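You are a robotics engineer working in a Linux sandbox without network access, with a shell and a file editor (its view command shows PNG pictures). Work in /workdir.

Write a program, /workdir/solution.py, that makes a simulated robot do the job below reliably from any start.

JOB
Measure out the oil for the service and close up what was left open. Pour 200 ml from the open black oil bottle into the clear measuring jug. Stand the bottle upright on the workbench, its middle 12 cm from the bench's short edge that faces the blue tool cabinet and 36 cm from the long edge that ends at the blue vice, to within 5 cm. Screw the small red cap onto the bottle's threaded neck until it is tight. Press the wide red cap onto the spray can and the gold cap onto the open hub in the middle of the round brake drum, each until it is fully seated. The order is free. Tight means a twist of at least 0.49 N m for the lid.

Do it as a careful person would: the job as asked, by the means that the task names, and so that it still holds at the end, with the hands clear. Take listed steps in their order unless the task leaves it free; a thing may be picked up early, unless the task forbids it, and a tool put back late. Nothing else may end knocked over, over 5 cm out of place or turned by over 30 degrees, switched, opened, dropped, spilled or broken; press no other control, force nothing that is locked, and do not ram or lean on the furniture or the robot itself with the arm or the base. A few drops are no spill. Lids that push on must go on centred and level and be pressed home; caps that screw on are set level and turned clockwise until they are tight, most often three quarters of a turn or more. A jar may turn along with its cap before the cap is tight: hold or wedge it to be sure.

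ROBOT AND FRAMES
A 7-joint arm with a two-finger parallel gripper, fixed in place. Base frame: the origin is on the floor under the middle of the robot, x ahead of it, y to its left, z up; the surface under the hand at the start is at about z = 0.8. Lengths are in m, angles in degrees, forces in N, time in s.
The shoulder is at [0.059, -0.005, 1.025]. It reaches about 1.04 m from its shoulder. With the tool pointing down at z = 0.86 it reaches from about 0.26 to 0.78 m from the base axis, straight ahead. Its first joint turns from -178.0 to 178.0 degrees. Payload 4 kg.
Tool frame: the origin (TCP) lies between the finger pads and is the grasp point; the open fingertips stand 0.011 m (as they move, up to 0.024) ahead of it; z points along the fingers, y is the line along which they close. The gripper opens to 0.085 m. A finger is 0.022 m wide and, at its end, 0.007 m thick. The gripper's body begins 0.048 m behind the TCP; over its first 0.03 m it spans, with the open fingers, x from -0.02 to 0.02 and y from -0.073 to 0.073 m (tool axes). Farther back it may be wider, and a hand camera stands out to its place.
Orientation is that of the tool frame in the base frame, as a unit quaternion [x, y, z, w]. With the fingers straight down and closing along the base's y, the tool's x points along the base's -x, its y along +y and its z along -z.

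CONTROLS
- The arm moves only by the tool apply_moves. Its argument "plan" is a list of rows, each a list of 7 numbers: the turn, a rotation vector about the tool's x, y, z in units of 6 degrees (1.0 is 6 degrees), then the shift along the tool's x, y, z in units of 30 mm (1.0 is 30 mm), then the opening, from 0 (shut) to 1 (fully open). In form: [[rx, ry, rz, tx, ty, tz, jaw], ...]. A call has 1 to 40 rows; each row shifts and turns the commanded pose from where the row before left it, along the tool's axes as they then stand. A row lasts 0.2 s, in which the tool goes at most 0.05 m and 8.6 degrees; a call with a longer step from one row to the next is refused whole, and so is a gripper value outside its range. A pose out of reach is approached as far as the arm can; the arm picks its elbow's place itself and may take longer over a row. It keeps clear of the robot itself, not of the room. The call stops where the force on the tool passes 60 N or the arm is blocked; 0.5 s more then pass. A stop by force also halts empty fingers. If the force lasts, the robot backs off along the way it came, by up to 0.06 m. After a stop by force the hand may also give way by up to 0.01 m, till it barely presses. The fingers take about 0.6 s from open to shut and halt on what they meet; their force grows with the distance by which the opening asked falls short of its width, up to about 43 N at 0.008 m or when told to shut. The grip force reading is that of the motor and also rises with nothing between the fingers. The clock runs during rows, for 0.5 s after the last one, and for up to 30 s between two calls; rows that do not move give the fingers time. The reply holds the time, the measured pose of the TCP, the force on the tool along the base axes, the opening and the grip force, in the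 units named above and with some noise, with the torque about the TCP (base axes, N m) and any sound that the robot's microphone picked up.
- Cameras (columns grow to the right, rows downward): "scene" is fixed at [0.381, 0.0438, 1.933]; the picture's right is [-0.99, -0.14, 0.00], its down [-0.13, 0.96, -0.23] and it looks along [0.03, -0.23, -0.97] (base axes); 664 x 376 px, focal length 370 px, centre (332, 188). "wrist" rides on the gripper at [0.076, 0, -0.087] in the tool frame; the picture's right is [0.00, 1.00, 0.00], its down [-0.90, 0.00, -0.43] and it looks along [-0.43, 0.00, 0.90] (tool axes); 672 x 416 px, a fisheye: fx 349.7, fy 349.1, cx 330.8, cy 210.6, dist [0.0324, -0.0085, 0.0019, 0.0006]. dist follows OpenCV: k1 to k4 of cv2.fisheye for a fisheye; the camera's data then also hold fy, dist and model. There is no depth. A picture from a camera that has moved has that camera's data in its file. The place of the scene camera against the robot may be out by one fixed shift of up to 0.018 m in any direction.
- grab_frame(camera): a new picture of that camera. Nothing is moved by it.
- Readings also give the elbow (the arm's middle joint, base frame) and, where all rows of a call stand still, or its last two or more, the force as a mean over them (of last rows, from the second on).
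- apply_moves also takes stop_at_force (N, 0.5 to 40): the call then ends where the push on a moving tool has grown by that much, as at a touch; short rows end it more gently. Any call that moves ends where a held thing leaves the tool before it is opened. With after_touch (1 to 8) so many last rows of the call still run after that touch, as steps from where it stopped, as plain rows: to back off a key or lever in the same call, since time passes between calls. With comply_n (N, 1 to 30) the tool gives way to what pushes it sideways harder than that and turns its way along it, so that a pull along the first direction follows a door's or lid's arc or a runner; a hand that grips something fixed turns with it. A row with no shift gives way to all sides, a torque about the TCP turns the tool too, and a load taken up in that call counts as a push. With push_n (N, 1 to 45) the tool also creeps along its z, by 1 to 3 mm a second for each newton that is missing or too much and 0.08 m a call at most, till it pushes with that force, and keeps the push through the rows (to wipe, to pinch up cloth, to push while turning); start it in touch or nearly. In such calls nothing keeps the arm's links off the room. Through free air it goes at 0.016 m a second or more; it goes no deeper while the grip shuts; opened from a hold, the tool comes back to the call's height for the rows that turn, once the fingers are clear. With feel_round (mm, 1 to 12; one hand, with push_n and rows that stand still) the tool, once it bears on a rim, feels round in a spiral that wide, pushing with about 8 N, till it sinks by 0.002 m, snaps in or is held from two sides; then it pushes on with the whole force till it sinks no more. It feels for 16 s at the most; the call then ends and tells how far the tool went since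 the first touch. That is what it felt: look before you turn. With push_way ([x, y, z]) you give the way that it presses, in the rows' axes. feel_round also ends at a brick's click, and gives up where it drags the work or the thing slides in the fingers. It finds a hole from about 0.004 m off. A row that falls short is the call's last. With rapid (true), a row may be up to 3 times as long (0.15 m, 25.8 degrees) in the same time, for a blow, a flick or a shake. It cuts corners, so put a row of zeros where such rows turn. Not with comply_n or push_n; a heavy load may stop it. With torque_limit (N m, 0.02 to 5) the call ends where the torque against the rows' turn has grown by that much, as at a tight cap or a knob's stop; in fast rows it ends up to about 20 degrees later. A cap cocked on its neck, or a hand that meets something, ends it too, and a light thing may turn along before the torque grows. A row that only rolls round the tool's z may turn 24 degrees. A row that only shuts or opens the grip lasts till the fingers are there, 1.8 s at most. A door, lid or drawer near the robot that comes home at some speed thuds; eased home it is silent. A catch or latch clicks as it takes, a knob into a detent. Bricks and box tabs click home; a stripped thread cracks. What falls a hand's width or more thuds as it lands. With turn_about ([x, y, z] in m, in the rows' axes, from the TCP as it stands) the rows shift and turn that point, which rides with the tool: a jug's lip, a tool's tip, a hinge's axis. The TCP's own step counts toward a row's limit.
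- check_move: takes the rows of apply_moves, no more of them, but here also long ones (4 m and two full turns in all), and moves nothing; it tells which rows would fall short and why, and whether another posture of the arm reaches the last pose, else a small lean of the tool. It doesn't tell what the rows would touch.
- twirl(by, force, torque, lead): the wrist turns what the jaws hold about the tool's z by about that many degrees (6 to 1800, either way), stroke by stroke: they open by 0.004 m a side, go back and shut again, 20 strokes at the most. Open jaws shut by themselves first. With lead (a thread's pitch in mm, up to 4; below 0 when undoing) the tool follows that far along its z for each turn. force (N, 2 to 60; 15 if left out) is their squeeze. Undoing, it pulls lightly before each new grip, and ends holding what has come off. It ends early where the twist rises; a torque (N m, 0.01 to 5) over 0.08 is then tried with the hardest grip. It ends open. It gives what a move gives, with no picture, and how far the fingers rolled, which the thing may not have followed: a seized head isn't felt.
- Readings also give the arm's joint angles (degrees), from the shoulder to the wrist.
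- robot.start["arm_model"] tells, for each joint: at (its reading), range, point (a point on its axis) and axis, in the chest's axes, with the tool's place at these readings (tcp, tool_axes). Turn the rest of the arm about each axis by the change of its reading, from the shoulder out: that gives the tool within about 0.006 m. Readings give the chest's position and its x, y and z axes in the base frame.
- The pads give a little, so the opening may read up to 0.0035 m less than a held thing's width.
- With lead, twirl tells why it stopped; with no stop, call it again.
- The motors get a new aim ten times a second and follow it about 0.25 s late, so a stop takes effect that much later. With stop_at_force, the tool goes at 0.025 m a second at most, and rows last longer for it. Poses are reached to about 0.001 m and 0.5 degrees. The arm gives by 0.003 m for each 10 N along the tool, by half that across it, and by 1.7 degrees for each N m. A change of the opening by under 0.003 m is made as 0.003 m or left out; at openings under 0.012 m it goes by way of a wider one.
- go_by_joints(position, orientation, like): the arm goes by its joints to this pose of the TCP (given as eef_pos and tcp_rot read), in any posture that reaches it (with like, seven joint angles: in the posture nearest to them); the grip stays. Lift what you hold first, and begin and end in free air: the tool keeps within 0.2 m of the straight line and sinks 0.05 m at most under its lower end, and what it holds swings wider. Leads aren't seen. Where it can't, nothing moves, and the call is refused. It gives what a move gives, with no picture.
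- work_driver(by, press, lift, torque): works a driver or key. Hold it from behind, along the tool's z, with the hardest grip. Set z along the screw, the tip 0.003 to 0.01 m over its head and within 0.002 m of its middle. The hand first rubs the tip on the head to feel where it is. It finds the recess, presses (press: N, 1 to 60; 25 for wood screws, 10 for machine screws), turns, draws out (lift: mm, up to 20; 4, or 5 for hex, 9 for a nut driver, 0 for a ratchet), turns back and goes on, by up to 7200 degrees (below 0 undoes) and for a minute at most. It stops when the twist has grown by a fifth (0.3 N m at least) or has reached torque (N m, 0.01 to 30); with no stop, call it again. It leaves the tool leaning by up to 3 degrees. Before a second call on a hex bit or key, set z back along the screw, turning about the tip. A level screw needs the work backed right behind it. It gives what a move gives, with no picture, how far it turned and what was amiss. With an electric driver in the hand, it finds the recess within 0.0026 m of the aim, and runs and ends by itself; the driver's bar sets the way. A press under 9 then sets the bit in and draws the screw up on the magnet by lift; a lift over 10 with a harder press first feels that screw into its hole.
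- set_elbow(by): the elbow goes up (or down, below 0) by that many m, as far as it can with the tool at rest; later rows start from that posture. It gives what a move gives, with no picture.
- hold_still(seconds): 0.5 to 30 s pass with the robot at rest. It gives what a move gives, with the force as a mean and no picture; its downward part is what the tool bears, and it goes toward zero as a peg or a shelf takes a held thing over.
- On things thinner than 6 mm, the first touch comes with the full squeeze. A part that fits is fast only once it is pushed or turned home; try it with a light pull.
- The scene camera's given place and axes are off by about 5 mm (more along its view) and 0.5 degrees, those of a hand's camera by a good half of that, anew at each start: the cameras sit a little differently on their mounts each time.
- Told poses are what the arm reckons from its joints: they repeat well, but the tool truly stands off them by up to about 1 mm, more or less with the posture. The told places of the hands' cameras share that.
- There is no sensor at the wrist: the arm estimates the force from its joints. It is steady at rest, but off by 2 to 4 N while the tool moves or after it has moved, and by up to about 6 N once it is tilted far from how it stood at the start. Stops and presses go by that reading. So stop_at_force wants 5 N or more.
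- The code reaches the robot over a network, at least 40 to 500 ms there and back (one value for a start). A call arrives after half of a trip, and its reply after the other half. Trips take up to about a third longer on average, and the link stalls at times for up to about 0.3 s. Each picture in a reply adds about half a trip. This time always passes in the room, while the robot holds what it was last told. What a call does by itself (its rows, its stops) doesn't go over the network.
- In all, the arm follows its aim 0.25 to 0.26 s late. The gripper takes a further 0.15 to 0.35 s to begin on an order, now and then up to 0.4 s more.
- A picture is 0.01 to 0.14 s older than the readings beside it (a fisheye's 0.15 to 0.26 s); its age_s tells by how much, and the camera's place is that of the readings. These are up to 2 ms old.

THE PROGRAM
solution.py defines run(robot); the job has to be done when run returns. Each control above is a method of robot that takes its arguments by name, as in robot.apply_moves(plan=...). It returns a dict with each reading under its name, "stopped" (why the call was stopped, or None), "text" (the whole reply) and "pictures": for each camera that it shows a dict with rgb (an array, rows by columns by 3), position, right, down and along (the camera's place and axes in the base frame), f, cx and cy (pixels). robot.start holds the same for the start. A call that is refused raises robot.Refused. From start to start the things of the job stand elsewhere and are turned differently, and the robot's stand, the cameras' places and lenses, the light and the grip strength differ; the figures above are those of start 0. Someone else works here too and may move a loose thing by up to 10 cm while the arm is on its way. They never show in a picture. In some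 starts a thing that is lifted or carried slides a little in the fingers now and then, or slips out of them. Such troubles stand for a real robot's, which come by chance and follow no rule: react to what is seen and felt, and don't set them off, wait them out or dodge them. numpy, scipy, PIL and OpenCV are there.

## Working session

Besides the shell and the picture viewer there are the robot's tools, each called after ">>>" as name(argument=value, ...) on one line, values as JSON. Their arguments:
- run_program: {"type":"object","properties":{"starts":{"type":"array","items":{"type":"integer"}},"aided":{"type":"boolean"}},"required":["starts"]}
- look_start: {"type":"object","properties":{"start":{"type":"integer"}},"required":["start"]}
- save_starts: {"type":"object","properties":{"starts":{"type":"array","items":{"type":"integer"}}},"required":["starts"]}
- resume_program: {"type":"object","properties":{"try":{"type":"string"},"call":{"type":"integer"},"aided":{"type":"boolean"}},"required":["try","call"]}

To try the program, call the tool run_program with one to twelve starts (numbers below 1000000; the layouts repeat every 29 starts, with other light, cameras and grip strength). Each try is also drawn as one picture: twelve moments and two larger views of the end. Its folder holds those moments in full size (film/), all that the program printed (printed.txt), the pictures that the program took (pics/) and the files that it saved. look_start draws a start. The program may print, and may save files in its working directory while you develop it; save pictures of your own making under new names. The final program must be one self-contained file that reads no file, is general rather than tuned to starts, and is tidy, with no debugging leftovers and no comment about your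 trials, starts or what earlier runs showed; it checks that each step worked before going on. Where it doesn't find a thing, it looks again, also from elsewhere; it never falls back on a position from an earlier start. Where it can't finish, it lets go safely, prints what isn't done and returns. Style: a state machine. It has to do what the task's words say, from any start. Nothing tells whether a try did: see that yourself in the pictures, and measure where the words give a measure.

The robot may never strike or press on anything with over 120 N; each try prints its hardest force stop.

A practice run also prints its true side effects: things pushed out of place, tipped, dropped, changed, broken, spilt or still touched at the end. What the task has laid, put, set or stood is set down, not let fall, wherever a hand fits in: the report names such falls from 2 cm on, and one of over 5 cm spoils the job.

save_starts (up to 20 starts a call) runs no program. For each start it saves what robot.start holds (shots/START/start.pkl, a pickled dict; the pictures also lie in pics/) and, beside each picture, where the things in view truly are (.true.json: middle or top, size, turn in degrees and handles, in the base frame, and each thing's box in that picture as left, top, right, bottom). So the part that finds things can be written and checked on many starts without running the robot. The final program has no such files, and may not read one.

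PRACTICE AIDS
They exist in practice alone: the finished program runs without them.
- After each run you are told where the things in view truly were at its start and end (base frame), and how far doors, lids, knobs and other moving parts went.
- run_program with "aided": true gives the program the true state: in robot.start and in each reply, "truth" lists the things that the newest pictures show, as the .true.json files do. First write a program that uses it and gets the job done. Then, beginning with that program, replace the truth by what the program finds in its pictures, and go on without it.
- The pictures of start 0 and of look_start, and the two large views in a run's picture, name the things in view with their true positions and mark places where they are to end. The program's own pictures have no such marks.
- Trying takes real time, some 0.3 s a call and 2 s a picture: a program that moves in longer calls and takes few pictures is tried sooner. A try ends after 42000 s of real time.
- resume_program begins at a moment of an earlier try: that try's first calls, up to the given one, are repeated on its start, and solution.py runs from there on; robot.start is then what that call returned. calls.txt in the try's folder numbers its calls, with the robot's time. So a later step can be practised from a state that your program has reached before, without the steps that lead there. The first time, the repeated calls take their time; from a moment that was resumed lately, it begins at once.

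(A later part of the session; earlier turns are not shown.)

```bash
cd /workdir; cat dev/p6_job.py | sed -n 420,750p
```

```text
        bottle = self.eye.look_at("bottle")
        poses, prices = self.goal_poses()
        grips, costs = [], []
        for pitch in (12, 20, 28, 36):
            grip = side_grip(0, pitch)
            load = as_load("bottle", undo(grip))
            onward = self.arm.price(ways_down(poses, grip), prices, skip=("bottle", "bench"), load=load, laden=range(3))
            if self.duty == "oil":
                pours = ways_to_pour(self.eye.place_of("jug"), grip)[:2]
                onward += self.arm.price(*pours, skip=("bottle",), load=load, wanted=0.02)
            grips += [grip, side_grip(180, pitch)]
            costs += [onward + abs(pitch - 22) / 40] * 2
        if self.price_of_taking("bottle", bottle, grips, costs, 0.02) == np.inf and self.moves["bottle"] < 3:
            poses = [(bottle[0] + share * (self.goal() - bottle[0]), bottle[1] @ turn(UP, yaw))
                     for share in (0.4, 1) for yaw in range(-90, 91, 30)]
            self.shift("bottle", poses, [self.price_of_taking("bottle", pose, grips, costs, 0.02) for pose in poses])
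            return self.take_bottle
        self.take("bottle", grips, costs, SIDE_HOLD, 0.02)
        return self.find_jug if self.duty == "oil" else self.stand_bottle

    def find_jug(self):
        """With the bottle upright in the hand, looks where the jug stands."""
        arm, eye = self.arm, self.eye
        grip, jug = undo(eye.held["bottle"]), eye.place_of("jug")
        paths, costs = [], []
        for azimuth in AROUND:
            for height in (0.05, 0.11, 0.17):
                for column in (125, 537):
                    p, rot = standing(grip, at(jug, height), azimuth)
                    paths.append([eye.sighting(jug + 0.04 * UP, rot, (column, 215), p[2])])
                    costs.append(10 * height + 5 * eye.blocked(paths[-1][0], jug + 0.02 * UP, ("jug",)))
        arm.reach(paths, costs, grip[1][2], least=0.02, wanted=0.05)
        view = self.watch_load("bottle")
        moved = eye.spot("jug", view)
        if moved is None:
            raise Trouble("the jug is not where it was")
        if moved > 0.03:
            return self.find_jug
        return self.aim if self.fit_to_pour() else self.stand_bottle

    def aim(self):
        """Brings the lip over the jug, short of the tilt at which oil runs, and looks whether all is still in place."""
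        arm, eye = self.arm, self.eye
        grip = undo(eye.held["bottle"])
        paths, costs, choices = ways_to_pour(eye.place_of("jug"), grip)
        self.spout = choices[arm.reach(paths, costs, grip[1][2], wanted=0.02)]
        self.watch_load("bottle")
        if self.fit_to_pour():
            self.tip(DRY_TILT)
            moved = eye.spot("jug", self.watch_load("bottle"))
            if self.fit_to_pour() and (moved or 0) < 0.012:
                return self.pour
            self.tip(0)
        self.count("aim", 6, "the bottle does not come to hang right over the jug")
        return self.find_jug

    def pour(self):
        """Tips the bottle step by step, and meters the oil by how the load lightens while the arm is at rest."""
        arm, gauge = self.arm, Gauge(self.oil, self.oil_left)
        target, steps = OIL_WANTED - 4, 0
        try:
            self.tip(gauge.tilt_for(min(80, target - self.oil + 30)))
            gauge.advance(0, arm.reply["time"] - 0.1)
            arm.wait()
            while (missing := target - gauge.poured(self.tilt(), 1.4)) > 0 and len(gauge.rest) < 25 and steps < 20:
                was = self.tilt()
                if len(gauge.rest) >= 4 and gauge.head(was) < min(35, 2 * missing):
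                    gauge.end_rest()
                    self.tip(max(was + 0.5, gauge.tilt_for(min(125, missing + 30))))
                    gauge.advance(was, arm.reply["time"] - 0.1)
                    steps += 1
                weight = arm.wait(0.7)[2]
                gauge.advance(self.tilt(), arm.reply["time"] - 0.35)
                gauge.weigh(weight)
        finally:
            gauge.end_rest()
            gauge.advance(self.tilt(), arm.reply["time"] + 0.9)
            self.oil, self.oil_left, self.oil_unread = gauge.poured(0, 0), gauge.remains(), True
            if arm.grips():
                self.tip(0)
        return self.stand_bottle

    def stand_bottle(self):
        self.put_down("bottle", *self.goal_poses())
        return self.choose

    def check_oil(self):
        """Reads how much the jug holds; where its level can't be made out, what was metered has to do."""
        seen = self.eye.oil_in_jug() or self.eye.oil_in_jug()
        self.oil, self.oil_unread = self.oil if seen is None else seen, False
        print("The jug holds %.0f ml, as %s." % (self.oil, "metered" if seen is None else "seen"))
        if self.oil > OIL_WANTED - 8:
            self.todo.remove("oil")
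        else:
            self.count("top up", 4, "the oil does not reach its mark")
        return self.choose

    # Places and ways

    def goal(self):
        return self.eye.corner[0] + self.eye.corner[1] @ GOAL_FROM_CORNER

    def goal_poses(self):
        """Poses of the bottle at and close around its goal, with their costs."""
        choices = [(offset, yaw) for offset in [np.zeros(3), *circle(0.022, 6)] for yaw in AROUND[::2]]
        return ([(self.goal() + offset, self.eye.corner[1] @ turn(UP, yaw)) for offset, yaw in choices],
                [40 * np.linalg.norm(offset) for offset, _ in choices])

    def spare_poses(self, name):
        """Poses at free places, with their costs. Failing better, a cap may be left there with its top to the robot."""
        choices = [(place, yaw, tilt, height) for place in self.eye.free_places() for yaw in AROUND[1::2]
                   for tilt, height in [(0, 0), *HALFWAY.get(name, ())]]
        return ([raised(resting(name, place, tilt, azimuth_of(-place) + yaw), height)
                 for place, yaw, tilt, height in choices],
                [tilt / 90 * (5 + abs(yaw) / 60) + 400 * height for _, yaw, tilt, height in choices])

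    def ways_onto(self, seat, grip):
        """Paths that bring the cap onto its seat, each beginning where the seat is in view."""
        cap, paths = CAPS[self.duty], []
        for azimuth in AROUND:
            home = standing(grip, at(seat, cap.home), azimuth_of(seat) + azimuth)
            over = raised(home, cap.rim - cap.home + 0.03)
            look = self.eye.sighting(at(seat, cap.rim), home[1], (331, 130), over[0][2] + 0.04)
            turns = [rolled(home, by) for by in range(50, 301, 50)] if self.duty == "small cap" else []
            paths.append([look, over, home] + turns)
        return paths

    def taking(self, name):
        """The limits for ways_to_take: the thing and what it rests on are no obstacles, and its weight is lifted."""
        under = (CAPS[name].seat,) if self.eye.perched(name) else ()
        return {"skip": (name, "bench", *under), "load": np.array([[0, 0, 0, 0, KILOGRAMS[name]]]), "laden": (4,)}

    def price_of_taking(self, name, pose, grips, costs, back=0.0):
        return self.arm.price(ways_to_take(name, pose, grips, back), costs, **self.taking(name))

    # Steps that the states share

    def take(self, name, grips, costs, hold, back=0.0, lift=0.05):
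        """Grips a thing in the best of several ways (the tool's poses about its foot), lifts it and tells which."""
        arm, eye = self.arm, self.eye
        tilt = tilt_of(eye.things[name])
        for _ in range(4):
            index = arm.reach(ways_to_take(name, eye.things[name], grips, back), costs, **self.taking(name))
            view = eye.snap()
            moved = eye.spot(name, view)
            if moved is None:
                eye.look_at(name)
            elif not eye.follow_others(name, view) and moved < 0.008:
                break
        else:
            raise Trouble("the %s does not stay in place" % name)
        if tilt_of(eye.things[name]) != tilt:
            raise Trouble("the %s has turned over" % name)
        over, _, before, tool, _ = ways_to_take(name, eye.things[name], [grips[index]], back)[0]
        arm.trace([over])
        eye.handled.add(name)
        met = arm.touch(before, 10) or (back and arm.touch(tool, 10))
        if met and not (eye.perched(name) and np.linalg.norm(arm.p - tool[0]) < 0.008):
            raise Trouble("the hand met something on its way to the %s" % name)
        arm.grip(hold.ask)
        p, rot = chain(undo(arm.pose), eye.things[name])
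        self.hold(name, (p - (p + rot @ (grips[index][0][2] * UP))[1] * LEVEL[1], rot))
        self.check_hold(name, hold)
        arm.trace([raised(arm.pose, lift)], 0.015)
        self.check_hold(name, hold)
        return index

    def shift_can(self, name, grips, costs):
        """Sets the spray can a little aside, if that makes room for the hand at a cap. Tells whether it did."""
        eye = self.eye
        if self.moves["can"] > 2 or "wide cap" in self.seated or apart(eye.place_of("can"), eye.place_of(name)) > 0.2:
            return False
        can = eye.look_at("can")
        if not self.moves["can"]:
            self.can_stood = can[0]
        poses, prices = [(self.can_stood + offset, LEVEL) for offset in circle(0.04, 12)], []
        for pose in poses:
            eye.note("can", pose)
            prices.append(self.price_of_taking(name, eye.things[name], grips, costs))
        eye.note("can", can)
        if min(prices) < np.inf:
            self.shift("can", poses, prices)
        return min(prices) < np.inf

    def shift(self, name, poses, costs):
        """Takes a thing from above, carries it low over the bench and stands it at the best of several poses."""
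        arm, start = self.arm, self.eye.things[name]
        if min(costs) == np.inf:
            raise Trouble("there is no better place for the %s" % name)
        leans = (25, 35, 50) if name == "can" else (0, 20, 35)
        grips = [top_grip(name, azimuth, lean) for lean in leans for azimuth in AROUND]
        self.moves[name] += 1
        self.take(name, grips, np.repeat(leans, len(AROUND)) / 100, HOLDS[name], lift=0.018)
        grip, paths, prices = undo(self.eye.held[name]), [], []
        now = chain(raised(arm.pose, -0.018), self.eye.held[name])
        if apart(now[0], start[0]) > 0.01:
            raise Trouble("the %s was moved" % name)
        for pose, cost in zip(poses, costs):
            for lift in (0.018, 0.05, 0.1, 0.18):
                way = [raised(step, lift) for step in (now, *line(now, pose, count=6))] + [pose, raised(pose, 0.07)]
                paths.append([chain(step, grip) for step in way])
                prices.append(cost + 15 * lift + 3 * apart(now[0], pose[0]) + angle_between(now[1], pose[1]) / 300)
        options = arm.options(paths, prices, ("bench",), here=True, wanted=0.02, least=0.004)
        if not options:
            raise Trouble("no way found to set the %s aside" % name)
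        *way, down, clear = paths[options[0][1]]
        arm.trace(way, 0.015, 5)
        self.set_down(name, down)
        arm.trace([clear], 0.02)

    def count(self, move, most, complaint):
        """Keeps a move from being repeated without end."""
        self.moves[move] += 1
        if self.moves[move] > most:
            raise Trouble(complaint)

    def check_hold(self, name, hold):
        if not self.arm.grips() or abs(self.arm.width - hold.width) > 0.005:
            raise Trouble("the fingers don't hold the %s" % name)

    def hold(self, name, pose):
        self.eye.forget(name)
        self.eye.held = {name: pose}
        self.arm.load = as_load(name, pose)

    def let_go(self):
        self.arm.grip(OPEN)
        self.eye.held, self.eye.dangles, self.arm.load = {}, False, NO_LOAD

    def watch_load(self, name):
        """Looks whether the load has slid in the fingers. Gives the view, with the load masked out."""
        view = self.eye.snap()
        if not self.arm.grips():
            raise Trouble("the %s has left the fingers" % name)
        self.hold(name, self.eye.refit_load(name, view))
        return self.eye.past_load(view)

    def unload(self, name):
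        """Sets the load down right below if it hangs low over a vacant place, and else at a free place."""
        arm, eye = self.arm, self.eye
        self.watch_load(name)
        if not eye.dangles:
            arm.withdraw(0.02)
        pose = chain(arm.pose, eye.held[name])
        rest = settled(name, pose)
        balls = as_load(name, rest)
        vacant = eye.on_bench(rest[0][:2], 0.035) and self.room.gap(balls[:, :3], balls[:, 3], ("bench",)) > 0
        if vacant and pose[0][2] < rest[0][2] + 0.08 and angle_between(pose[1], rest[1]) < 25:
            self.set_down(name, chain(rest, undo(eye.held[name])))
        else:
            arm.rise(0.04)
            self.put_down(name, *self.spare_poses(name))

    def put_down(self, name, poses, costs):
        """Carries the load to the best of several poses, sets it down there and takes the hand away."""
        arm, eye = self.arm, self.eye
        for _ in range(3):
            before = eye.held[name]
            index = arm.reach(ways_down(poses, undo(before)), costs, None if name in CAPS else before[1][:, 2],
                              skip=("bench",), laden=range(3))
            if name in CAPS:
                break
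            if not eye.follow_others(name, self.watch_load(name)) and angle_between(before[1], eye.held[name][1]) < 3:
                break
        path = ways_down([poses[index]], undo(eye.held[name]))[0]
        if 1 < slant(poses[index]) < 89:
            arm.trace([path[2]], 0.02)
            arm.wait()
            eye.note(name, resting(name, poses[index][0], 0, 0))
            self.let_go()
        else:
            self.set_down(name, path[2])
        arm.trace([backed(arm.pose, 0.02), path[-1]], 0.02)

    def set_down(self, name, down):
        """Lowers the load until the bench bears it, and lets go."""
        arm, doubt = self.arm, 0.045 if self.eye.dangles else 0.015
        arm.trace([raised(down, min(arm.p[2] - down[0][2], 0.05))], 0.02)
        if not arm.touch(raised(down, -doubt), 7) or arm.p[2] > down[0][2] + doubt:
            raise Trouble("the %s does not come to stand" % name)
        self.eye.note(name, settled(name, chain(arm.pose, self.eye.held[name])))
        self.let_go()

    def fit_to_pour(self):
        """Whether the fingers are still well on the bottle's flat sides."""
        place = undo(self.eye.held["bottle"])[0]
        return abs(place[0]) < 0.036 and place[2] < SIDE_HOLD.low + 0.016 and self.arm.width > SIDE_HOLD.width - 0.002

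    def tilt(self):
        return slant(chain(self.arm.pose, self.eye.held["bottle"]))

    def tip(self, end):
        """Tips the bottle to this tilt, along the way that keeps its lip over the jug."""
        start, grip = self.tilt(), undo(self.eye.held["bottle"])
        tilts = np.linspace(start, end, 2 + int(abs(end - start) / 5))[1:]
        self.arm.trace([chain(tipped(*self.spout, tilt), grip) for tilt in tilts], 0.045, 8)

    def twist(self, by, **options):
        """Turns the tool clockwise about the vertical and gives the torque against that."""
        self.arm.follow([(self.arm.p, turn(UP, -by) @ self.arm.rot)], 0.004, 0.51 * abs(by), **options)
        return self.arm.reply["torque"][2]

    def tighten(self, snug, vice_axes):
        """Bears down on the bottle, its foot against the vice, and turns its cap. Tells whether that came tight.

        The torque's reading errs anew after every move, so means are compared: in free air, and under load.
        """
        arm, free = self.arm, self.arm.pose
        toward, along, _ = vice_axes.T
        slack = []
        for _ in range(3):
            self.twist(-6)
            slack += [self.twist(2) for _ in range(3)]
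        arm.trace([raised((snug[0] - 0.006 * toward, snug[1]), 0.008), raised(snug, 0.004)], 0.004)
        push = float(np.clip(0.55 * arm.reply["grasp_force"], 14, 22))
        arm.press(push, 8)
        cap, lean = arm.p - 0.008 * UP, turn(along, -4)
        jammed = cap + lean @ (arm.p - cap) + 0.002 * toward - 0.004 * along, lean @ arm.rot
        arm.follow([jammed], 0.004, 2, push_n=push)
        readings, most = [], 0.0
        while len(readings) < 20 and most < TIGHT_TORQUE + 0.22:
            readings.append(self.twist(2, push_n=push) - np.mean(slack))
            most = max(most, sum(readings[-5:]) / 5)
        upright = leaning(facing(arm.rot), 0)
        arm.withdraw(0.012)
        arm.trace([(free[0], upright)], 0.006, 2)
        return most > TIGHT_TORQUE + 0.09


def run(robot):
    Job(robot).run()
```

```bash
cd /workdir; cat dev/p5_eye.py
```

```text
# --------------------------------------------------------------------------------------------------------- eye

# What takes up room around each thing's foot: (x, y of one end, x, y of the other, radius, height).
BULK = {
    "small cap": [(0, 0, 0, 0, 0.02, 0.022)],
    "wide cap": [(0, 0, 0, 0, 0.033, 0.046)],
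    "gold cap": [(0, 0, 0, 0, 0.028, 0.03)],
    "drum": [(0, 0, 0, 0, 0.094, 0.049), (0, 0, 0, 0, 0.068, 0.068)],
    "can": [(0, 0, 0, 0, 0.033, 0.145), (0, 0, 0, 0, 0.015, 0.161)],
    "jug": [(0, 0, 0, 0, 0.06, 0.145), (-0.06, 0, 0.09, 0, 0.013, 0.145)],
    "bottle": [(-0.032, 0, 0.032, 0, 0.029, 0.175), (0, 0, 0, 0, 0.022, 0.226)],
    "vice": [(0, -0.02, 0, 0.02, 0.065, 0.015), (-0.04, -0.06, -0.04, 0.06, 0.025, 0.015),
             (0.04, -0.06, 0.04, 0.06, 0.025, 0.015), (-0.045, -0.02, -0.045, 0.02, 0.02, 0.07),
             (-0.02, 0, 0.09, 0, 0.042, 0.1), (0.057, -0.05, 0.057, 0.05, 0.035, 0.127),
             (0.13, -0.07, 0.13, 0.07, 0.015, 0.1)],
}
# What a cap goes on, the height of that seat's top and of the cap's foot when it is on, and the push that sets it.
Cap = namedtuple("Cap", "seat rim home push")
CAPS = {"gold cap": Cap("drum", 0.068, 0.060, 24), "wide cap": Cap("can", 0.161, 0.130, 14),
        "small cap": Cap("bottle", 0.223, 0.205, 18)}
LOOSE = ("drum", "bottle", "jug", "can", "wide cap", "gold cap", "small cap")
CLUTTER_HEIGHT = 0.08
AROUND = range(-165, 181, 15)
# The camera's places for a survey: distance from the base axis, azimuth from the bench's middle, height, lean.
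SURVEY = ((0.43, -22, 0.55, -18), (0.43, 22, 0.55, -18), (0.53, 24, 0.52, -3), (0.66, 15, 0.5, 4),
          (0.66, -15, 0.5, 4), (0.53, -24, 0.52, -3))


class Eye:
    """Takes pictures, and keeps track of where the things are and of what the hand holds."""

    def __init__(self, robot, arm, room):
        self.robot, self.arm, self.room = robot, arm, room
        self.lens = Lens(robot.start["pictures"]["wrist"])
        scene = robot.start["pictures"]["scene"]
        place, along = np.array(scene["position"]), np.array(scene["along"])
        self.middle = place + along * (BENCH_Z - place[2]) / along[2]
        self.mount, self.tint, self.corner = np.zeros(6), None, None
        self.bare = None
        self.things, self.held, self.dangles = {}, {}, False
        self.handled = set()

    def place_of(self, name):
        if name not in self.things:
            raise Trouble("the %s has not been found" % name)
        return self.things[name][0]

    def note(self, name, pose):
        self.things[name] = pose
        foot, rot = pose
        if tilt_of(pose):
            shape, middle = SHAPES[name], middle_of(name, pose)
            top = middle[2] - BENCH_Z + shape.radius
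            self.room.put(name, (middle[:2], middle[:2], np.hypot(shape.radius, shape.height / 2), top))
            return
        self.room.put(name, *[((foot + rot @ [x0, y0, 0])[:2], (foot + rot @ [x1, y1, 0])[:2], radius,
                               foot[2] - BENCH_Z + height) for x0, y0, x1, y1, radius, height in BULK[name]])

    def forget(self, name):
        self.things.pop(name, None)
        self.room.things.pop(name, None)

    def may_have_fallen(self, name):
        return name in CAPS and name in self.handled

    def tilts(self, name):
        """How a thing may rest, apart from upside down: a red cap that has fallen may lie on its side."""
        return (0, 90) if self.may_have_fallen(name) and name != "gold cap" else (0,)

    def perched(self, name):
        """Whether a cap rests on something other than the bench."""
        return name in CAPS and name in self.things and \
            middle_of(name, self.things[name])[2] > BENCH_Z + SHAPES[name].radius + 0.012

    def snap(self):
        """A new view, taken at rest."""
        self.arm.wait()
        view = View(self.robot.grab_frame(camera="wrist")["pictures"]["wrist"], self.arm.width, self.mount)
        if self.tint is not None:
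            view.balance(self.tint)
        return view

    def past_load(self, view):
        for name, pose in self.held.items():
            view.hide(SHAPES[name], chain(self.arm.pose, pose))
        return view

    def refit_load(self, name, view):
        """How the load sits in the hand (its pose in the tool frame), seeing that it may have slid on the pads."""
        held, whole = self.held[name], copy(view)
        whole.free = np.ones_like(view.free)
        if name != "bottle":
            return self.refit_cap(name, held, whole)
        if slant(held) < 140:
            return self.refit_bottle(held, whole)
        cap = chain(held, CAP_ON_BOTTLE)
        place, rot = self.refit_cap("small cap", cap, whole)
        return chain((place, rot if angle_between(rot, cap[1]) > 6 else cap[1]), undo(CAP_ON_BOTTLE))

    def refit_cap(self, name, held, view):
        """Fits a cap between the fingers. The more it is seen end-on, the clearer a tilt has to show to be believed."""
        tool, shape = self.arm.pose, SHAPES[name]
        parts, rims = shape.parts, [TOP_RIMS[name]] if name in TOP_RIMS else []
        if name == "wide cap":
            squeeze = LEVEL + ((self.arm.width - 0.002) / 0.0634 - 1) * np.outer(held[1][1], held[1][1])
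            parts, rims = [parts[0] @ squeeze], [rims[0] @ squeeze]
        shape = Shape(shape.sure, shape.height, parts, rims, colour=None if name == "gold cap" else shape.colour)
        guesses = [chain(tool, (held[0] + 0.006 * way[[0, 2, 1]], held[1])) for way in (np.zeros(3), *circle(1, 6))]
        found = [best_fit(shape, [view], guesses, np.array([0.006, 0.001, 0.006, 0.3, spin, 0]), tool[1])
                 for spin in (0.5, 7)]
        end_on = (180 - slant(held)) / 300
        pose, quality = found[found[1][1] > (1.1 + end_on) * found[0][1]]
        return chain(undo(tool), pose) if quality > 0.75 * shape.sure else held

    def refit_bottle(self, held, view):
        """Fits the bottle in a grip from its end: first roughly to softened edges, from many guesses, then finely.

        Where it doesn't show and the jaws have closed in, it has slid down and dangles by its neck.
        """
        tool, shape, soft = self.arm.pose, BOTTLE_IN_HAND, copy(view)
        soft.edges = 3 * cv2.GaussianBlur(view.edges, (0, 0), 4)
        spread = np.array([0.01, 0.001, 0.01, 0.3, 6, 0])
        slid = [chain(tool, chain((np.zeros(3), turn([0, 1, 0], swing)), (held[0] - sunk * held[1][:, 2], held[1])))
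                for swing in range(-20, 21, 10) for sunk in (-0.01, 0.005, 0.02, 0.035, 0.05)]
        found = []
        for guesses, reach in (([chain(tool, held)], 0.3), ([chain(tool, held)], 1), (slid, 1)):
            rough = best_fit(shape, [soft], guesses, reach * spread, tool[1])[0]
            found.append(best_fit(shape, [view], [rough], spread / 5, tool[1]))
        pose, quality = max(found, key=lambda result: result[1])
        self.dangles = quality <= shape.sure and self.arm.width < 0.052
        if self.dangles:
            pose = backed(tool, 0.028)[0] - 0.195 * UP, turn(UP, facing(tool[1]))
        return chain(undo(tool), pose) if quality > shape.sure or self.dangles else held

    def on_bench(self, xy, margin=0.0):
        inside = ((xy - self.corner[0][:2]) @ self.corner[1][:2, :2] < -margin).all(-1)
        return inside & (np.linalg.norm(xy, axis=-1) < 1.08)

    def vacant(self, xy, name):
        """Where on the bench a thing might stand, given the others."""
        room = Room()
        room.things = {other: self.room.things[other] for other in self.things if not self.perched(other)}
        points = np.concatenate([xy, np.full(xy.shape[:-1] + (1,), BENCH_Z + 0.012)], -1)
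        return self.on_bench(xy, 0.012) & (room.gap(points[..., None, :], 0, (name, "bench")) > 0.012)

    def survey(self, names, swing=0.0):
        """Looks over the whole bench from above and notes where these things are. Gives those that it missed."""
        if self.corner is None:
            self.room.put("unknown", (self.middle[:2], self.middle[:2], 2.0, 0.225))
        views = []
        for reach, aside, height, lean in SURVEY:
            choices = [(out, down, inward, roll) for out in (0, 0.06) for down in (0, 0.07) for inward in (0, 0.5)
                       for roll in (0, 25, -25)]
            poses = []
            for out, down, inward, roll in choices:
                azimuth = azimuth_of(self.middle) + swing + aside * (1 - inward)
                place = at((reach + out) * heading(azimuth), height - down)
                poses.append([camera_pose(place, azimuth + roll, lean - 90 * out)])
            self.arm.reach(poses, np.abs(choices) @ [8, 8, 2, 0.02])
            views.append(self.snap())
        if self.corner is None:
            views.append(View(self.robot.start["pictures"]["wrist"]))
            self.mount, self.tint = find_mount(views), bench_tint(views)
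            for view in views:
                view.correct(self.mount)
                view.balance(self.tint)
        chart = Chart(views, 0.6 * heading(azimuth_of(self.middle)), 0.6)
        if self.corner is None:
            self.find_bench(chart)
            self.room.things.pop("unknown")
        known = dict(self.things)
        for name in names:
            self.forget(name)
        for name in names:
            pose, quality = locate(name, chart, lambda xy: self.vacant(xy, name), self.tilts(name))
            if quality > SHAPES[name].sure:
                self.note(name, self.with_handle(views, pose) if name == "jug" else pose)
        missed = [name for name in names if name not in self.things]
        for name in set(missed) & set(known):
            self.note(name, known[name])
        astray = [name for name in missed if self.may_have_fallen(name) and self.look_around(name)]
        self.map_clutter(chart)
        return [name for name in missed if not any(name in (cap, CAPS[cap].seat) for cap in astray)]

    def find_bench(self, chart):
        """Finds the vice, then the two edges that meet at it. The corner's x axis points out over the short edge."""
        vice, quality = locate("vice", chart, lambda xy: np.linalg.norm(xy, axis=-1) < 0.9)
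        guess = vice[0] + vice[1] @ [0.065, 0.11, 0], vice[1]
        corner, sharp = best_fit(SHAPES["corner"], chart.views, [guess], level_spread(0.03, 3))
        if quality < SHAPES["vice"].sure or sharp < SHAPES["corner"].sure:
            raise Trouble("the bench's corner with the vice was not found")
        self.corner = corner
        self.note("vice", fit(SHAPES["vice"], chart.views, (vice[0], corner[1]), level_spread(0.004))[0])

    @staticmethod
    def with_handle(views, jug):
        poses = [(jug[0], turn(UP, yaw)) for yaw in range(0, 360, 30)]
        return best_fit(SHAPES["handle"], views, poses, level_spread(0, 16))[0]

    def map_clutter(self, chart):
        """Whatever is neither bench nor flat blue cloth nor a known thing is taken as something to keep clear of."""
        for view in chart.views:
            for name, pose in self.things.items():
                view.hide(SHAPES[name], pose, 5)
        (bench, count), (cloth, _) = chart.layer("bench", 0.012), chart.layer("blue", 0.012)
        xy = chart.grid.points(0)[..., :2]
        odd = (bench + cloth < 0.25 * count) & self.on_bench(xy, 0.02)
        odd = cv2.morphologyEx(np.uint8(odd), cv2.MORPH_OPEN, np.ones((7, 7)))
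        distance = (ndimage.distance_transform_edt(1 - odd) - ndimage.distance_transform_edt(odd)) * chart.grid.cell
        self.room.layers = [(chart.grid, distance, CLUTTER_HEIGHT)] if odd.any() else []
        self.bare = chart.grid, ndimage.distance_transform_edt(cloth < 0.5 * count + 0.1) * chart.grid.cell

    def free_places(self):
        """The roomiest places on the bare bench within easy reach."""
        grid, bare = self.bare
        points = grid.points(0.02)
        xy, reach = points[..., :2], np.linalg.norm(points[..., :2], axis=-1)
        room = np.minimum(bare, self.room.gap(points[..., None, :], 0, ("bench",)))
        room = np.where(self.on_bench(xy, 0.08) & (reach > 0.35) & (reach < 0.68), room, -1)
        for _ in range(4):
            place = grid.peak(room)[0]
            room[np.linalg.norm(xy - place, axis=-1) < 0.08] = -1
            yield at(place, 0)

    def spot(self, name, view, tilts=()):
        """Finds a thing at or near its last known place. Gives how far it has moved, or None."""
        shape, before = SHAPES[name], self.things[name]

        def nearby(xy):
            return self.vacant(xy, name) & (np.linalg.norm(xy - before[0][:2], axis=-1) < 0.15)

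        spin = 6 if name == "bottle" or tilt_of(before) == 90 else 0
        pose, quality = best_fit(shape, [view], [before], level_spread(0.006, spin))
        other, better = locate(name, Chart([view], before[0], 0.22), nearby, tilts or (tilt_of(before),))
        if better > quality + (0.01 if tilt_of(other) == 90 else 0.05):
            pose, quality = (self.with_handle([view], other) if name == "jug" else other), better
        if quality < shape.sure:
            return None
        self.note(name, pose)
        return apart(pose[0], before[0])

    def follow_others(self, name, view):
        """Finds anew the other things that should show in a view and don't. Tells whether any has moved."""
        moved = []
        for other, pose in list(self.things.items()):
            shape = SHAPES[other]
            if other in LOOSE and other != name and shape.outline(view, pose)[3].mean() > 0.75 \
                    and not self.blocked(self.arm.pose, middle_of(other, pose), (other,)) \
                    and fit(shape, [view], pose, level_spread(0.004), 3)[1] < 0.65 * shape.sure:
                moved.append(self.spot(other, view) or 0)
        return max(moved, default=0) > 0.008

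    def sighting(self, target, rot, pixel, tcp_z):
        """The tool's pose with these axes and at this height from which a point shows at a pixel."""
        ray = rot @ CAMERA_AXES.T @ self.lens.ray(pixel)
        lens = rot @ CAMERA_AT
        return target + ray * (tcp_z + lens[2] - target[2]) / min(ray[2], -0.05) - lens, rot

    def blocked(self, pose, target, skip):
        """Whether something stands between the camera and a point."""
        sight = np.linspace(pose[0] + pose[1] @ CAMERA_AT, target, 12)[:-1]
        return bool(self.room.gap(sight, 0.02, skip) < 0)

    def face(self, name, distance, steep, aside=0.0):
        """Takes the empty hand to where it has a good view of a thing, and gives that view."""
        foot = self.place_of(name)
        target = middle_of(name, self.things[name])
        choices = [(swing, lift) for swing in range(-150, 181, 30) for lift in (0, 15, 30) if steep + lift <= 100]
        poses, costs = [], []
        for swing, lift in choices:
            azimuth, lean = azimuth_of(foot) + swing, 90 - steep - lift
            poses.append([camera_pose(target - distance * leaning(azimuth, lean)[:, 2], azimuth, lean - 8)])
            costs.append(abs(swing - aside) / 90 + lift / 20 + 5 * self.blocked(poses[-1][0], target, (name,)))
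        self.arm.reach(poses, costs, least=0.03, wanted=0.07)
        return self.snap()

    def look_at(self, name):
        """Goes and finds a thing anew, if need be from several sides."""
        for distance, aside in ((0.33, 0), (0.4, 50), (0.45, -50)):
            view = self.face(name, distance, 70, aside)
            if self.spot(name, view, self.tilts(name)) is not None:
                pose = self.things[name]
                if self.may_have_fallen(name) and tilt_of(pose) != 90 and not self.perched(name):
                    self.note(name, resting(name, middle_of(name, pose), 180 * shows_hollow(name, view, pose), 0))
                    self.spot(name, view)
                self.follow_others(name, view)
                return self.things[name]
        raise Trouble("the %s is not where it was" % name)

    def look_around(self, name):
        """Looks for a cap that may have fallen onto its seat, or against it. Tells whether it is there."""
        seat = CAPS[name].seat
        views = [self.face(seat, 0.2 + SHAPES[seat].height / 2, 60, aside) for aside in (0, 90, -90)]
        pose, quality = locate_astray(name, views, self.place_of(seat), SHAPES[seat].height + 0.04)
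        if quality > SHAPES[name].sure:
            self.note(name, pose)
            if self.on_seat(name):
                self.note(name, (at(middle_of(name, pose), CAPS[name].home), LEVEL))
        return quality > SHAPES[name].sure

    def on_seat(self, name):
        """Whether a cap sits level and centred on its seat."""
        pose, home = self.things[name], (at(self.place_of(CAPS[name].seat), CAPS[name].home), LEVEL)
        return is_level(pose) and np.linalg.norm(middle_of(name, pose) - middle_of(name, home)) < 0.008

    def oil_in_jug(self):
        """Reads the oil's level from close by, from side after side until three readings agree. None if none do."""
        jug = self.look_at("jug")[0]
        target, readings, taken = jug + 0.03 * UP, [], []
        choices = [(distance, azimuth) for distance in (0.19, 0.23, 0.28) for azimuth in AROUND]
        poses = [[camera_pose(target - distance * leaning(azimuth, 45)[:, 2], azimuth, 25)]
                 for distance, azimuth in choices]
        costs = [25 * distance + 9 * self.blocked(pose, jug + 0.045 * heading(azimuth + 180), ("jug",))
                 for (distance, azimuth), (pose,) in zip(choices, poses)]
        for _ in range(6):
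            stale = [sum(3 * max(0, 1 - abs(wrapped(azimuth - other)) / 40) for other in taken)
                     for _, azimuth in choices]
            taken.append(choices[self.arm.reach(poses, np.add(costs, stale), least=0.025, wanted=0.04)][1])
            readings.append(read_oil(self.snap(), jug))
            known = np.sort([reading for reading in readings if reading is not None])
            if len(known) > 2 and min(known[2:] - known[:-2]) < 9:
                return float(known[np.argmin(known[2:] - known[:-2]):][:3].mean())
        return None
```

```bash
cd /workdir; cat dev/p1_geometry.py dev/p2_motion.py
```

```text
"""Service job at the workbench: measure out 200 ml of oil, stand the bottle at its place, fit three caps.

The job is a state machine (class Job, at the end). Below it lie a motion layer (Kinematics, Room, Arm), a vision
layer that fits each thing's outline to the hand camera's pictures (View, Shape, Chart, Eye) and a model of the
pour (Gauge). A pose is a pair (place, axes). Lengths are in m, angles in degrees, joint angles in radians.
"""
from collections import Counter, namedtuple
from copy import copy
from itertools import product

import cv2
import numpy as np
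from scipy import ndimage, optimize
from scipy.spatial.transform import Rotation

UP = np.array([0.0, 0.0, 1.0])
LEVEL = np.eye(3)
BENCH_Z = 0.8


class Trouble(Exception):
    """A step did not work out; the state machine decides how to go on."""


# ---------------------------------------------------------------------------------------------------- geometry

def unit(v):
    v = np.asarray(v, float)
    return v / np.linalg.norm(v, axis=-1, keepdims=True)


def turn(axis, degrees):
    return Rotation.from_rotvec(unit(axis) * np.radians(degrees)).as_matrix()


def heading(azimuth):
    return np.array([np.cos(np.radians(azimuth)), np.sin(np.radians(azimuth)), 0.0])


def azimuth_of(v):
    return float(np.degrees(np.arctan2(v[1], v[0])))


def at(xy, height):
    """The point that lies this high over the bench."""
    return np.array([xy[0], xy[1], BENCH_Z + height])


def leaning(azimuth, lean):
    """Tool axes with the fingers leaning from straight down toward the azimuth, the camera on that side."""
    return turn(UP, azimuth) @ turn([0, 1, 0], -lean) @ np.diag([1.0, -1.0, -1.0])


def facing(rot):
    """The azimuth that leaning() takes for these tool axes."""
    return azimuth_of(rot[:, 1]) + 90


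def wrapped(degrees, period=360):
    return (degrees + period / 2) % period - period / 2


def angle_between(a, b):
    return float(np.degrees(Rotation.from_matrix(a.T @ b).magnitude()))


def chain(outer, inner):
    """A pose (place, axes) that is given in the frame of another pose."""
    return outer[0] + outer[1] @ inner[0], outer[1] @ inner[1]


def undo(pose):
    return -pose[1].T @ pose[0], pose[1].T


def raised(pose, by):
    return pose[0] + by * UP, pose[1]


def backed(pose, by):
    return pose[0] - by * pose[1][:, 2], pose[1]


def rolled(pose, by):
    return pose[0], pose[1] @ turn(UP, by)


def slant(pose):
    """The angle between a pose's z axis and that of its frame."""
    return float(np.degrees(np.arccos(np.clip(pose[1][2, 2], -1, 1))))


def apart(a, b):
    """The level distance of two places."""
    return float(np.linalg.norm(np.asarray(a)[:2] - np.asarray(b)[:2]))


def line(start, end, step=0.03, swing=6.0, count=None):
    """Evenly spaced poses from one pose (left out) to another."""
    (p0, r0), (p1, r1) = start, end
    spin = Rotation.from_matrix(r0.T @ r1).as_rotvec()
    n = count or max(1, int(np.ceil(max(np.linalg.norm(p1 - p0) / step, np.degrees(np.linalg.norm(spin)) / swing))))
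    return [(p0 + (p1 - p0) * k / n, r0 @ Rotation.from_rotvec(spin * k / n).as_matrix()) for k in range(1, n + 1)]


def circle(radius, count=72):
    a = np.linspace(0, 2 * np.pi, count, endpoint=False)
    return radius * np.stack([np.cos(a), np.sin(a), 0 * a], 1)


# ------------------------------------------------------------------------------------------------------ motion

def mirrored(balls):
    return [(x, s * y, z, r) for x, y, z, r in balls for s in ((1, -1) if y else (1,))]


# The hand as balls (x, y, z, radius) in the tool frame. A load's balls also have their kilograms.
FINGER_BALLS = np.array(mirrored([(0, 0.046, 0.002, 0.011), (0, 0.048, -0.018, 0.013)]))
HAND_BALLS = np.array(mirrored([
    (0, 0.055, -0.045, 0.02), (0, 0.055, -0.075, 0.02), (0, 0.05, -0.1, 0.018), (0, 0.02, -0.078, 0.028),
    (0, 0, -0.115, 0.04), (0, 0, -0.15, 0.04), (0, 0, -0.19, 0.04), (0, 0, -0.23, 0.042), (0, 0, -0.27, 0.047),
    (0.083, 0, -0.104, 0.022), (0.062, 0.03, -0.156, 0.025), (0.062, 0, -0.156, 0.025),
    (-0.038, 0, -0.105, 0.022), (-0.038, 0, -0.125, 0.022)]))
NO_LOAD = np.zeros((0, 5))
# The post on the robot's stand, and the head that it carries.
POST_XY, POST_RADIUS = np.array([-0.04, 0.17]), 0.025
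HEAD_AT, HEAD_RADIUS = np.array([-0.04, 0.17, 1.5]), 0.075
# The arm's kilograms, lumped at elbow, wrist and TCP, and the kg m that the shoulder holds up.
ARM_MASSES, SHOULDER_BEARS = np.array([1.83, 2.2, 1.2]), 3.6


def placed(balls, tcp, tool):
    """The centres of the tool frame's balls at each of a batch of poses."""
    return tcp[:, None] + balls[:, :3] @ tool.transpose(0, 2, 1)


def post_gap(centres, radii):
    """Least distance of the balls from the post, its head, and the unseen room behind the robot."""
    post = np.linalg.norm(centres[..., :2] - POST_XY, axis=-1) - POST_RADIUS
    head = np.linalg.norm(centres - HEAD_AT, axis=-1) - HEAD_RADIUS
    return np.minimum(np.minimum(post, head) - radii, centres[..., 0] + 0.25).min(-1, initial=1)


class Kinematics:
    """Forward and inverse kinematics for whole batches of postures."""

    def __init__(self, start):
        model = start["arm_model"]
        axes, origin = np.array(start["chest axes"]).T, np.array(start["chest position"])
        self.rest = np.radians(model["at"])
        self.low, self.high = np.radians(model["range"]).T
        self.points = np.array(model["point"]) @ axes.T + origin
        self.axes = unit(np.array(model["axis"]) @ axes.T)
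        self.tcp = axes @ np.array(model["tcp"]) + origin
        self.tool = Rotation.from_matrix(axes @ np.array(model["tool_axes"]).T).as_matrix()
        self.cross = np.array([np.cross(np.eye(3), a) for a in self.axes])

    def forward(self, q):
        """TCP, tool axes, joint points and joint axes of each posture."""
        change = np.atleast_2d(q) - self.rest
        rot, shift = np.tile(np.eye(3), (len(change), 1, 1)), np.zeros((len(change), 3))
        points, axes = np.empty((2, len(change), 7, 3))
        for i, k in enumerate(self.cross):
            points[:, i], axes[:, i] = rot @ self.points[i] + shift, rot @ self.axes[i]
            a = change[:, i, None, None]
            rot = rot @ (np.eye(3) + np.sin(a) * k + (1 - np.cos(a)) * (k @ k))
            shift = points[:, i] - rot @ self.points[i]
        return rot @ self.tcp + shift, rot @ self.tool, points, axes

    def inverse(self, p, rot, q, rounds=40):
        """Postures that reach the poses with the elbow swung as in the seeds q, and whether each one does."""
        q = np.array(np.atleast_2d(q), float)
        swing = q[:, 2].copy()
        for k in range(rounds + 1):
            tcp, tool, points, axes = self.forward(q)
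            spin = Rotation.from_matrix(rot @ tool.transpose(0, 2, 1)).as_rotvec()
            error = np.concatenate([p - tcp, 0.3 * spin], 1)
            if k == rounds:
                return q, np.linalg.norm(error, axis=1) < 0.001
            jac = np.concatenate([np.cross(axes, tcp[:, None] - points), 0.3 * axes], 2).transpose(0, 2, 1)
            damping = (1e-4 + 0.05 * (error ** 2).sum(1))[:, None, None] * np.eye(6)
            inverse = np.linalg.solve(jac @ jac.transpose(0, 2, 1) + damping, jac).transpose(0, 2, 1)
            step = (inverse @ error[..., None])[..., 0]
            if k < rounds - 4:
                ease = np.maximum(0, self.low + 0.3 - q) - np.maximum(0, q - self.high + 0.3)
                ease[:, 2] += 0.3 * (swing - q[:, 2])
                step += ease - (inverse @ (jac @ ease[..., None]))[..., 0]
            step /= np.maximum(1, np.abs(step).max(1) / 0.4)[:, None]
            q = np.clip(q + step, self.low + 0.04, self.high - 0.04)

    def in_reach(self, p, rot):
        """Whether the wrist's middle lies within the arm's length of the shoulder at these poses."""
        shoulder, elbow, wrist = self.points[[1, 3, 5]]
        length = np.linalg.norm(elbow - shoulder) + np.linalg.norm(wrist - elbow)
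        return np.linalg.norm(p + rot @ ((wrist - self.tcp) @ self.tool) - shoulder, axis=-1) < length + 0.01

    def strain(self, q):
        """How awkward postures are: joints near their ends, the elbow swung out or behind the shoulder."""
        near = np.maximum(0, 0.35 - np.minimum(q - self.low, self.high - q))
        return 12 * (near ** 2).sum(-1) + 0.5 * q[..., 2] ** 2 + np.minimum(0, q[..., 1] + 0.3) ** 2

    def seeds(self, p):
        facing = np.arctan2(p[1], p[0] - self.points[0, 0])
        wrists = [(0, 0.9, 0, 0), (0, -0.7, 0, 0), (0, 0.9, 2, 0), (0, 0.9, -2, 0)]
        wrists += [(s * 1.5, b * 1.2, -s * b * 1.2, s * b * 0.6) for s in (1, -1) for b in (1, -1)]
        return np.array([[facing + aside + 0.7 * q3, 0.5, q3, 1.7, q5, q6, q7]
                         for q5, q6, q7, aside in wrists for q3 in (0, 0.7, -0.7)])


class Room:
    """What the arm has to keep clear of: upright things of known shape, and mapped clutter of known height."""

    def __init__(self):
        self.things = {}
        self.layers = []

    def put(self, name, *posts):
        """Each post is (end, other end, radius, height): a rounded upright slab on the bench."""
        self.things[name] = posts

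    def gap(self, centres, radii, skip=()):
        """Least distance of the balls (last axis) from the bench and from what stands on it."""
        xy, z = centres[..., :2], centres[..., 2]
        walls = [(grid.read(distance, xy), height) for grid, distance, height in self.layers]
        for name, posts in self.things.items():
            for a, b, radius, height in posts if name not in skip else ():
                along = np.clip((xy - a) @ (b - a) / max((b - a) @ (b - a), 1e-9), 0, 1)
                walls.append((np.linalg.norm(xy - a - along[..., None] * (b - a), axis=-1) - radius, height))
        least = z - (0 if "bench" in skip else BENCH_Z)
        for aside, height in walls:
            above = z - BENCH_Z - height
            outside = np.hypot(np.maximum(aside, 0), np.maximum(above, 0))
            least = np.minimum(least, outside + np.minimum(np.maximum(aside, above), 0))
        return (least - radii).min(-1, initial=1)


class Arm:
    """Plans and makes moves, and keeps the newest readings."""

    def __init__(self, robot, room):
        self.robot, self.room = robot, room
        self.kin = Kinematics(robot.start)
        self.reply = robot.start
        self.sounds = ""
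        self.jaw = 1.0
        self.load = NO_LOAD
        self.random = np.random.default_rng(0)

    @property
    def p(self):
        return np.array(self.reply["eef_pos"])

    @property
    def rot(self):
        return Rotation.from_quat(self.reply["tcp_rot"]).as_matrix()

    @property
    def pose(self):
        return self.p, self.rot

    @property
    def q(self):
        return np.radians(self.reply["joint angles"])

    @property
    def width(self):
        return self.reply["gripper_width"]

    def grips(self):
        """Whether something is squeezed between the fingers."""
        return self.reply["grasp_force"] > 4 and self.width > 0.012

    # Planning

    def hand_gap(self, tcp, tool, skip, load):
        """Least distance of the hand and its load from the room. Only fingers and load may skip the bench."""
        parts = (HAND_BALLS, set(skip) - {"bench"}), (FINGER_BALLS, skip), (load, skip)
        return np.min([self.room.gap(placed(balls, tcp, tool), balls[..., 3], free) for balls, free in parts], 0)

    def arm_gap(self, q, skip, load):
        """Least distance of the arm from the room, of arm, hand and load from the robot itself, and from sagging."""
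        tcp, tool, points, _ = self.kin.forward(q)
        share = np.linspace(0, 1, 7)[:, None]
        upper = points[:, 1, None] * (1 - share) + points[:, 3, None] * share
        lower = points[:, 3, None] * (1 - share) + points[:, 5, None] * share
        links = np.concatenate([upper[:, 2:], lower], 1)
        trunk = np.concatenate([upper[:, :5], points[:, 1, None] - np.outer([0.08, 0.16, 0.24], UP)], 1)
        gaps = [self.room.gap(links, 0.06, set(skip) - {"bench"}), post_gap(links, 0.06)]
        for balls in (HAND_BALLS, FINGER_BALLS, load):
            centres = placed(balls, tcp, tool)
            own = np.linalg.norm(centres[:, :, None] - trunk[:, None], axis=-1).min(2) - balls[..., 3] - 0.065
            gaps += [own.min(1, initial=1), post_gap(centres, balls[..., 3])]
        masses = np.concatenate([ARM_MASSES, load[:, 4]])
        levers = np.concatenate([points[:, [3, 5]], tcp[:, None], placed(load, tcp, tool)], 1) - points[:, 1, None]
        gaps.append((SHOULDER_BEARS - np.linalg.norm(masses @ levers[..., :2], axis=1)) / masses.sum())
        return np.min(gaps, 0)

    def clearance(self, q):
        return np.minimum(self.hand_gap(*self.kin.forward(q)[:2], (), self.load), self.arm_gap(q, (), self.load))

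    def postures(self, places, axes):
        """All postures found for each pose: their joint angles and the index of their pose."""
        seeds = np.array([self.kin.seeds(p) for p in places])
        index = np.repeat(np.arange(len(places)), seeds.shape[1])
        q, reached = self.kin.inverse(places[index], axes[index], seeds.reshape(-1, 7))
        fresh = np.zeros(len(q), bool)
        fresh[np.unique(np.column_stack([index, np.round(q * 2)]), axis=0, return_index=True)[1]] = True
        return q[reached & fresh], index[reached & fresh]

    def options(self, paths, costs=0.0, skip=(), load=None, laden=range(99), here=False, wanted=0.03, least=0.008):
        """Ways to follow equally long paths of poses, best first: (cost, index of the path, first posture).

        The load is in the hand at the poses that laden names. With here, all begin in the arm's present posture.
        """
        places, axes = (np.array([[pose[part] for pose in path] for path in paths]) for part in (0, 1))
        loads = [(self.load if load is None else load) if k in laden else NO_LOAD for k in range(len(paths[0]))]
        gap = np.min([self.hand_gap(places[:, k], axes[:, k], skip, balls) for k, balls in enumerate(loads)], 0)
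        index = np.flatnonzero((gap > least) & self.kin.in_reach(places, axes).all(1))
        q = np.tile(self.q, (len(index), 1))
        if len(index) and not here:
            q, among = self.postures(places[index, 0], axes[index, 0])
            index = index[among]
        first, strain, gap = q, np.zeros(len(q)), gap[index]
        for k, balls in enumerate(loads):
            if not len(q):
                return []
            after, reached = self.kin.inverse(places[index, k], axes[index, k], q, 10)
            gap = np.minimum(gap, self.arm_gap(after, skip, balls))
            strain = np.maximum(strain, self.kin.strain(after))
            good = reached & (gap > least) & (np.abs(after - q).max(1) < 1.0)
            q, index, first, strain, gap = after[good], index[good], first[good], strain[good], gap[good]
        cost = strain + 2 * (np.maximum(0, wanted - gap) / wanted) ** 2 + 0.08 * np.abs(first - self.q).sum(1)
        cost += np.broadcast_to(costs, len(paths))[index]
        return [(cost[i], index[i], first[i]) for i in np.argsort(cost) if cost[i] < np.inf]

    def price(self, paths, costs=0.0, **limits):
        """The cost of the best way to follow one of these paths."""
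        return min((option[0] for option in self.options(paths, costs, **limits)), default=np.inf)

    def route(self, goal, upright=None):
        """Postures to pass on the way to a goal. An upright axis of the tool frame stays near the vertical."""
        start = self.q
        share = np.linspace(0, 1, 25)[:, None, None]
        ends = self.clearance(np.array([start, goal])) - 0.003

        def passable(near, far, gap):
            q = (near * (1 - share) + far * share).reshape(-1, 7)
            tcp, tool = self.kin.forward(q)[:2]
            away = np.linalg.norm(tcp - self.kin.forward(near)[0], axis=1)
            good = self.clearance(q) > np.minimum(0.035, gap + 0.15 * away)
            if upright is not None:
                good &= (tool @ upright)[:, 2] > np.cos(np.radians(28))
            return good.reshape(len(share), -1).all(0)

        half = ((start + goal) / 2)[None]
        if passable(start, half, ends[0])[0] and passable(goal, half, ends[1])[0]:
            return [goal]
        for spread in (0.2, 0.35, 0.5, 0.7, 1.0):
            mix = self.random.uniform(0, 1, (300, 1))
            vias = start * mix + goal * (1 - mix) + self.random.normal(0, spread, (300, 7)) * [1, 1, 0.3, 1, 1, 1, 1]
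            vias = np.clip(vias, self.kin.low + 0.15, self.kin.high - 0.15)
            vias = vias[self.clearance(vias) > 0.04]
            for end, gap in zip((start, goal), ends):
                vias = vias[passable(end, vias, gap)] if len(vias) else vias
            if len(vias):
                length = np.linalg.norm(vias - start, axis=1) + np.linalg.norm(vias - goal, axis=1)
                return [vias[np.argmin(length + self.kin.strain(vias))], goal]
        return None

    def hops(self, start, end):
        """A straight way in joint space, cut into pieces along which the tool goes nearly straight."""
        tcp = self.kin.forward(np.linspace(start, end, 9))[0]
        if np.linalg.norm(tcp - np.linspace(tcp[0], tcp[-1], 9), axis=1).max() < 0.04:
            return [end]
        return self.hops(start, (start + end) / 2) + self.hops((start + end) / 2, end)

    # Moving

    def call(self, control, **arguments):
        """Works one of the robot's controls. Tells whether it ran to its end."""
        self.reply = control(**arguments)
        self.sounds += "".join(text for text in self.reply["text"].splitlines() if text.startswith("heard"))
        return not self.reply["stopped"]

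    def travel(self, goal, upright=None):
        """Goes to a posture by the joints. Tells whether it got there."""
        way = self.route(goal, upright)
        if way is None:
            return False
        for a, b in zip([self.q] + way, way):
            for q in self.hops(a, b):
                tcp, tool = self.kin.forward(q)[:2]
                try:
                    arrived = self.call(self.robot.go_by_joints, position=tcp[0].tolist(), like=np.degrees(q).tolist(),
                                        orientation=Rotation.from_matrix(tool[0]).as_quat().tolist())
                except self.robot.Refused:
                    return False
                if not arrived:
                    raise Trouble("the arm was stopped on its way: " + self.reply["stopped"])
        return True

    def rise(self, by):
        """Lifts the hand straight up, if it can."""
        path = [raised(self.pose, by * share) for share in (0.5, 1)]
        if self.options([path], here=True, least=min(0, self.clearance(self.q[None])[0]) - 0.005):
            self.trace(path, 0.02)

    def reach(self, paths, costs=0.0, upright=None, **limits):
        """Goes to the beginning of the best of several paths and tells which one that is."""
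        options = self.options(paths, costs, **limits)
        for count in (2, 4, 8, 16) if options else ():
            for _, index, q in options[:count]:
                if self.travel(q, upright):
                    return index
            self.rise(0.06)
        raise Trouble("no way found for the arm")

    def follow(self, poses, step, swing, **options):
        """Straight moves through these poses. Tells whether the tool got to the last."""
        poses = [pose for a, b in zip([self.pose] + poses, poses) for pose in line(a, b, step, swing)]
        rows = []
        for (p0, r0), (p1, r1) in zip([self.pose] + poses, poses):
            spin = Rotation.from_matrix(r0.T @ r1).as_rotvec(degrees=True)
            rows.append([*(spin / 6).tolist(), *(r0.T @ (p1 - p0) / 0.03).tolist(), self.jaw])
        for k in range(0, len(rows), 40):
            p, rot = poses[k:k + 40][-1]
            if not self.call(self.robot.apply_moves, plan=rows[k:k + 40], **options):
                return False
            if np.linalg.norm(self.p - p) > 0.025 or angle_between(self.rot, rot) > 6:
                return False
        return True

    def trace(self, poses, step=0.03, swing=6.0):
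        if not self.follow(poses, step, swing):
            raise Trouble("a move fell short: %s" % (self.reply["stopped"] or "out of reach"))

    def withdraw(self, by):
        """Takes the push off the tool, which has given way to it, and lifts it."""
        clear = raised(self.pose, by)
        self.follow([clear], 0.02, 6)
        self.trace([clear], 0.02)

    def touch(self, pose, force):
        """Creeps toward a pose until something is felt. Tells whether something was."""
        return not self.follow([pose], 0.005, 3, stop_at_force=force)

    def press(self, force, rows, **options):
        """Pushes down with a force. The arm gives way inward as it does, and is led that way so as not to shove."""
        way = unit(-UP - 0.25 * heading(azimuth_of(self.p))) if not options else -UP
        self.call(self.robot.apply_moves, plan=[[0, 0, 0, 0, 0, 0, self.jaw]] * rows, push_n=force,
                  push_way=(way @ self.rot).tolist(), **options)

    def roll(self, turns, **options):
        """Turns the tool about its own axis, clockwise from above, by so many degrees a row."""
        if not self.call(self.robot.apply_moves, plan=[[0, 0, by / 6, 0, 0, 0, self.jaw] for by in turns], **options):
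            raise Trouble("a turn was stopped: " + self.reply["stopped"])

    def grip(self, width):
        self.jaw = float(np.clip(width / 0.085, 0, 1))
        self.call(self.robot.apply_moves, plan=[[0, 0, 0, 0, 0, 0, self.jaw]])

    def wait(self, seconds=0.5):
        """Rests, and gives the mean force on the tool."""
        self.call(self.robot.hold_still, seconds=seconds)
        return np.array(self.reply["mean force"])
```

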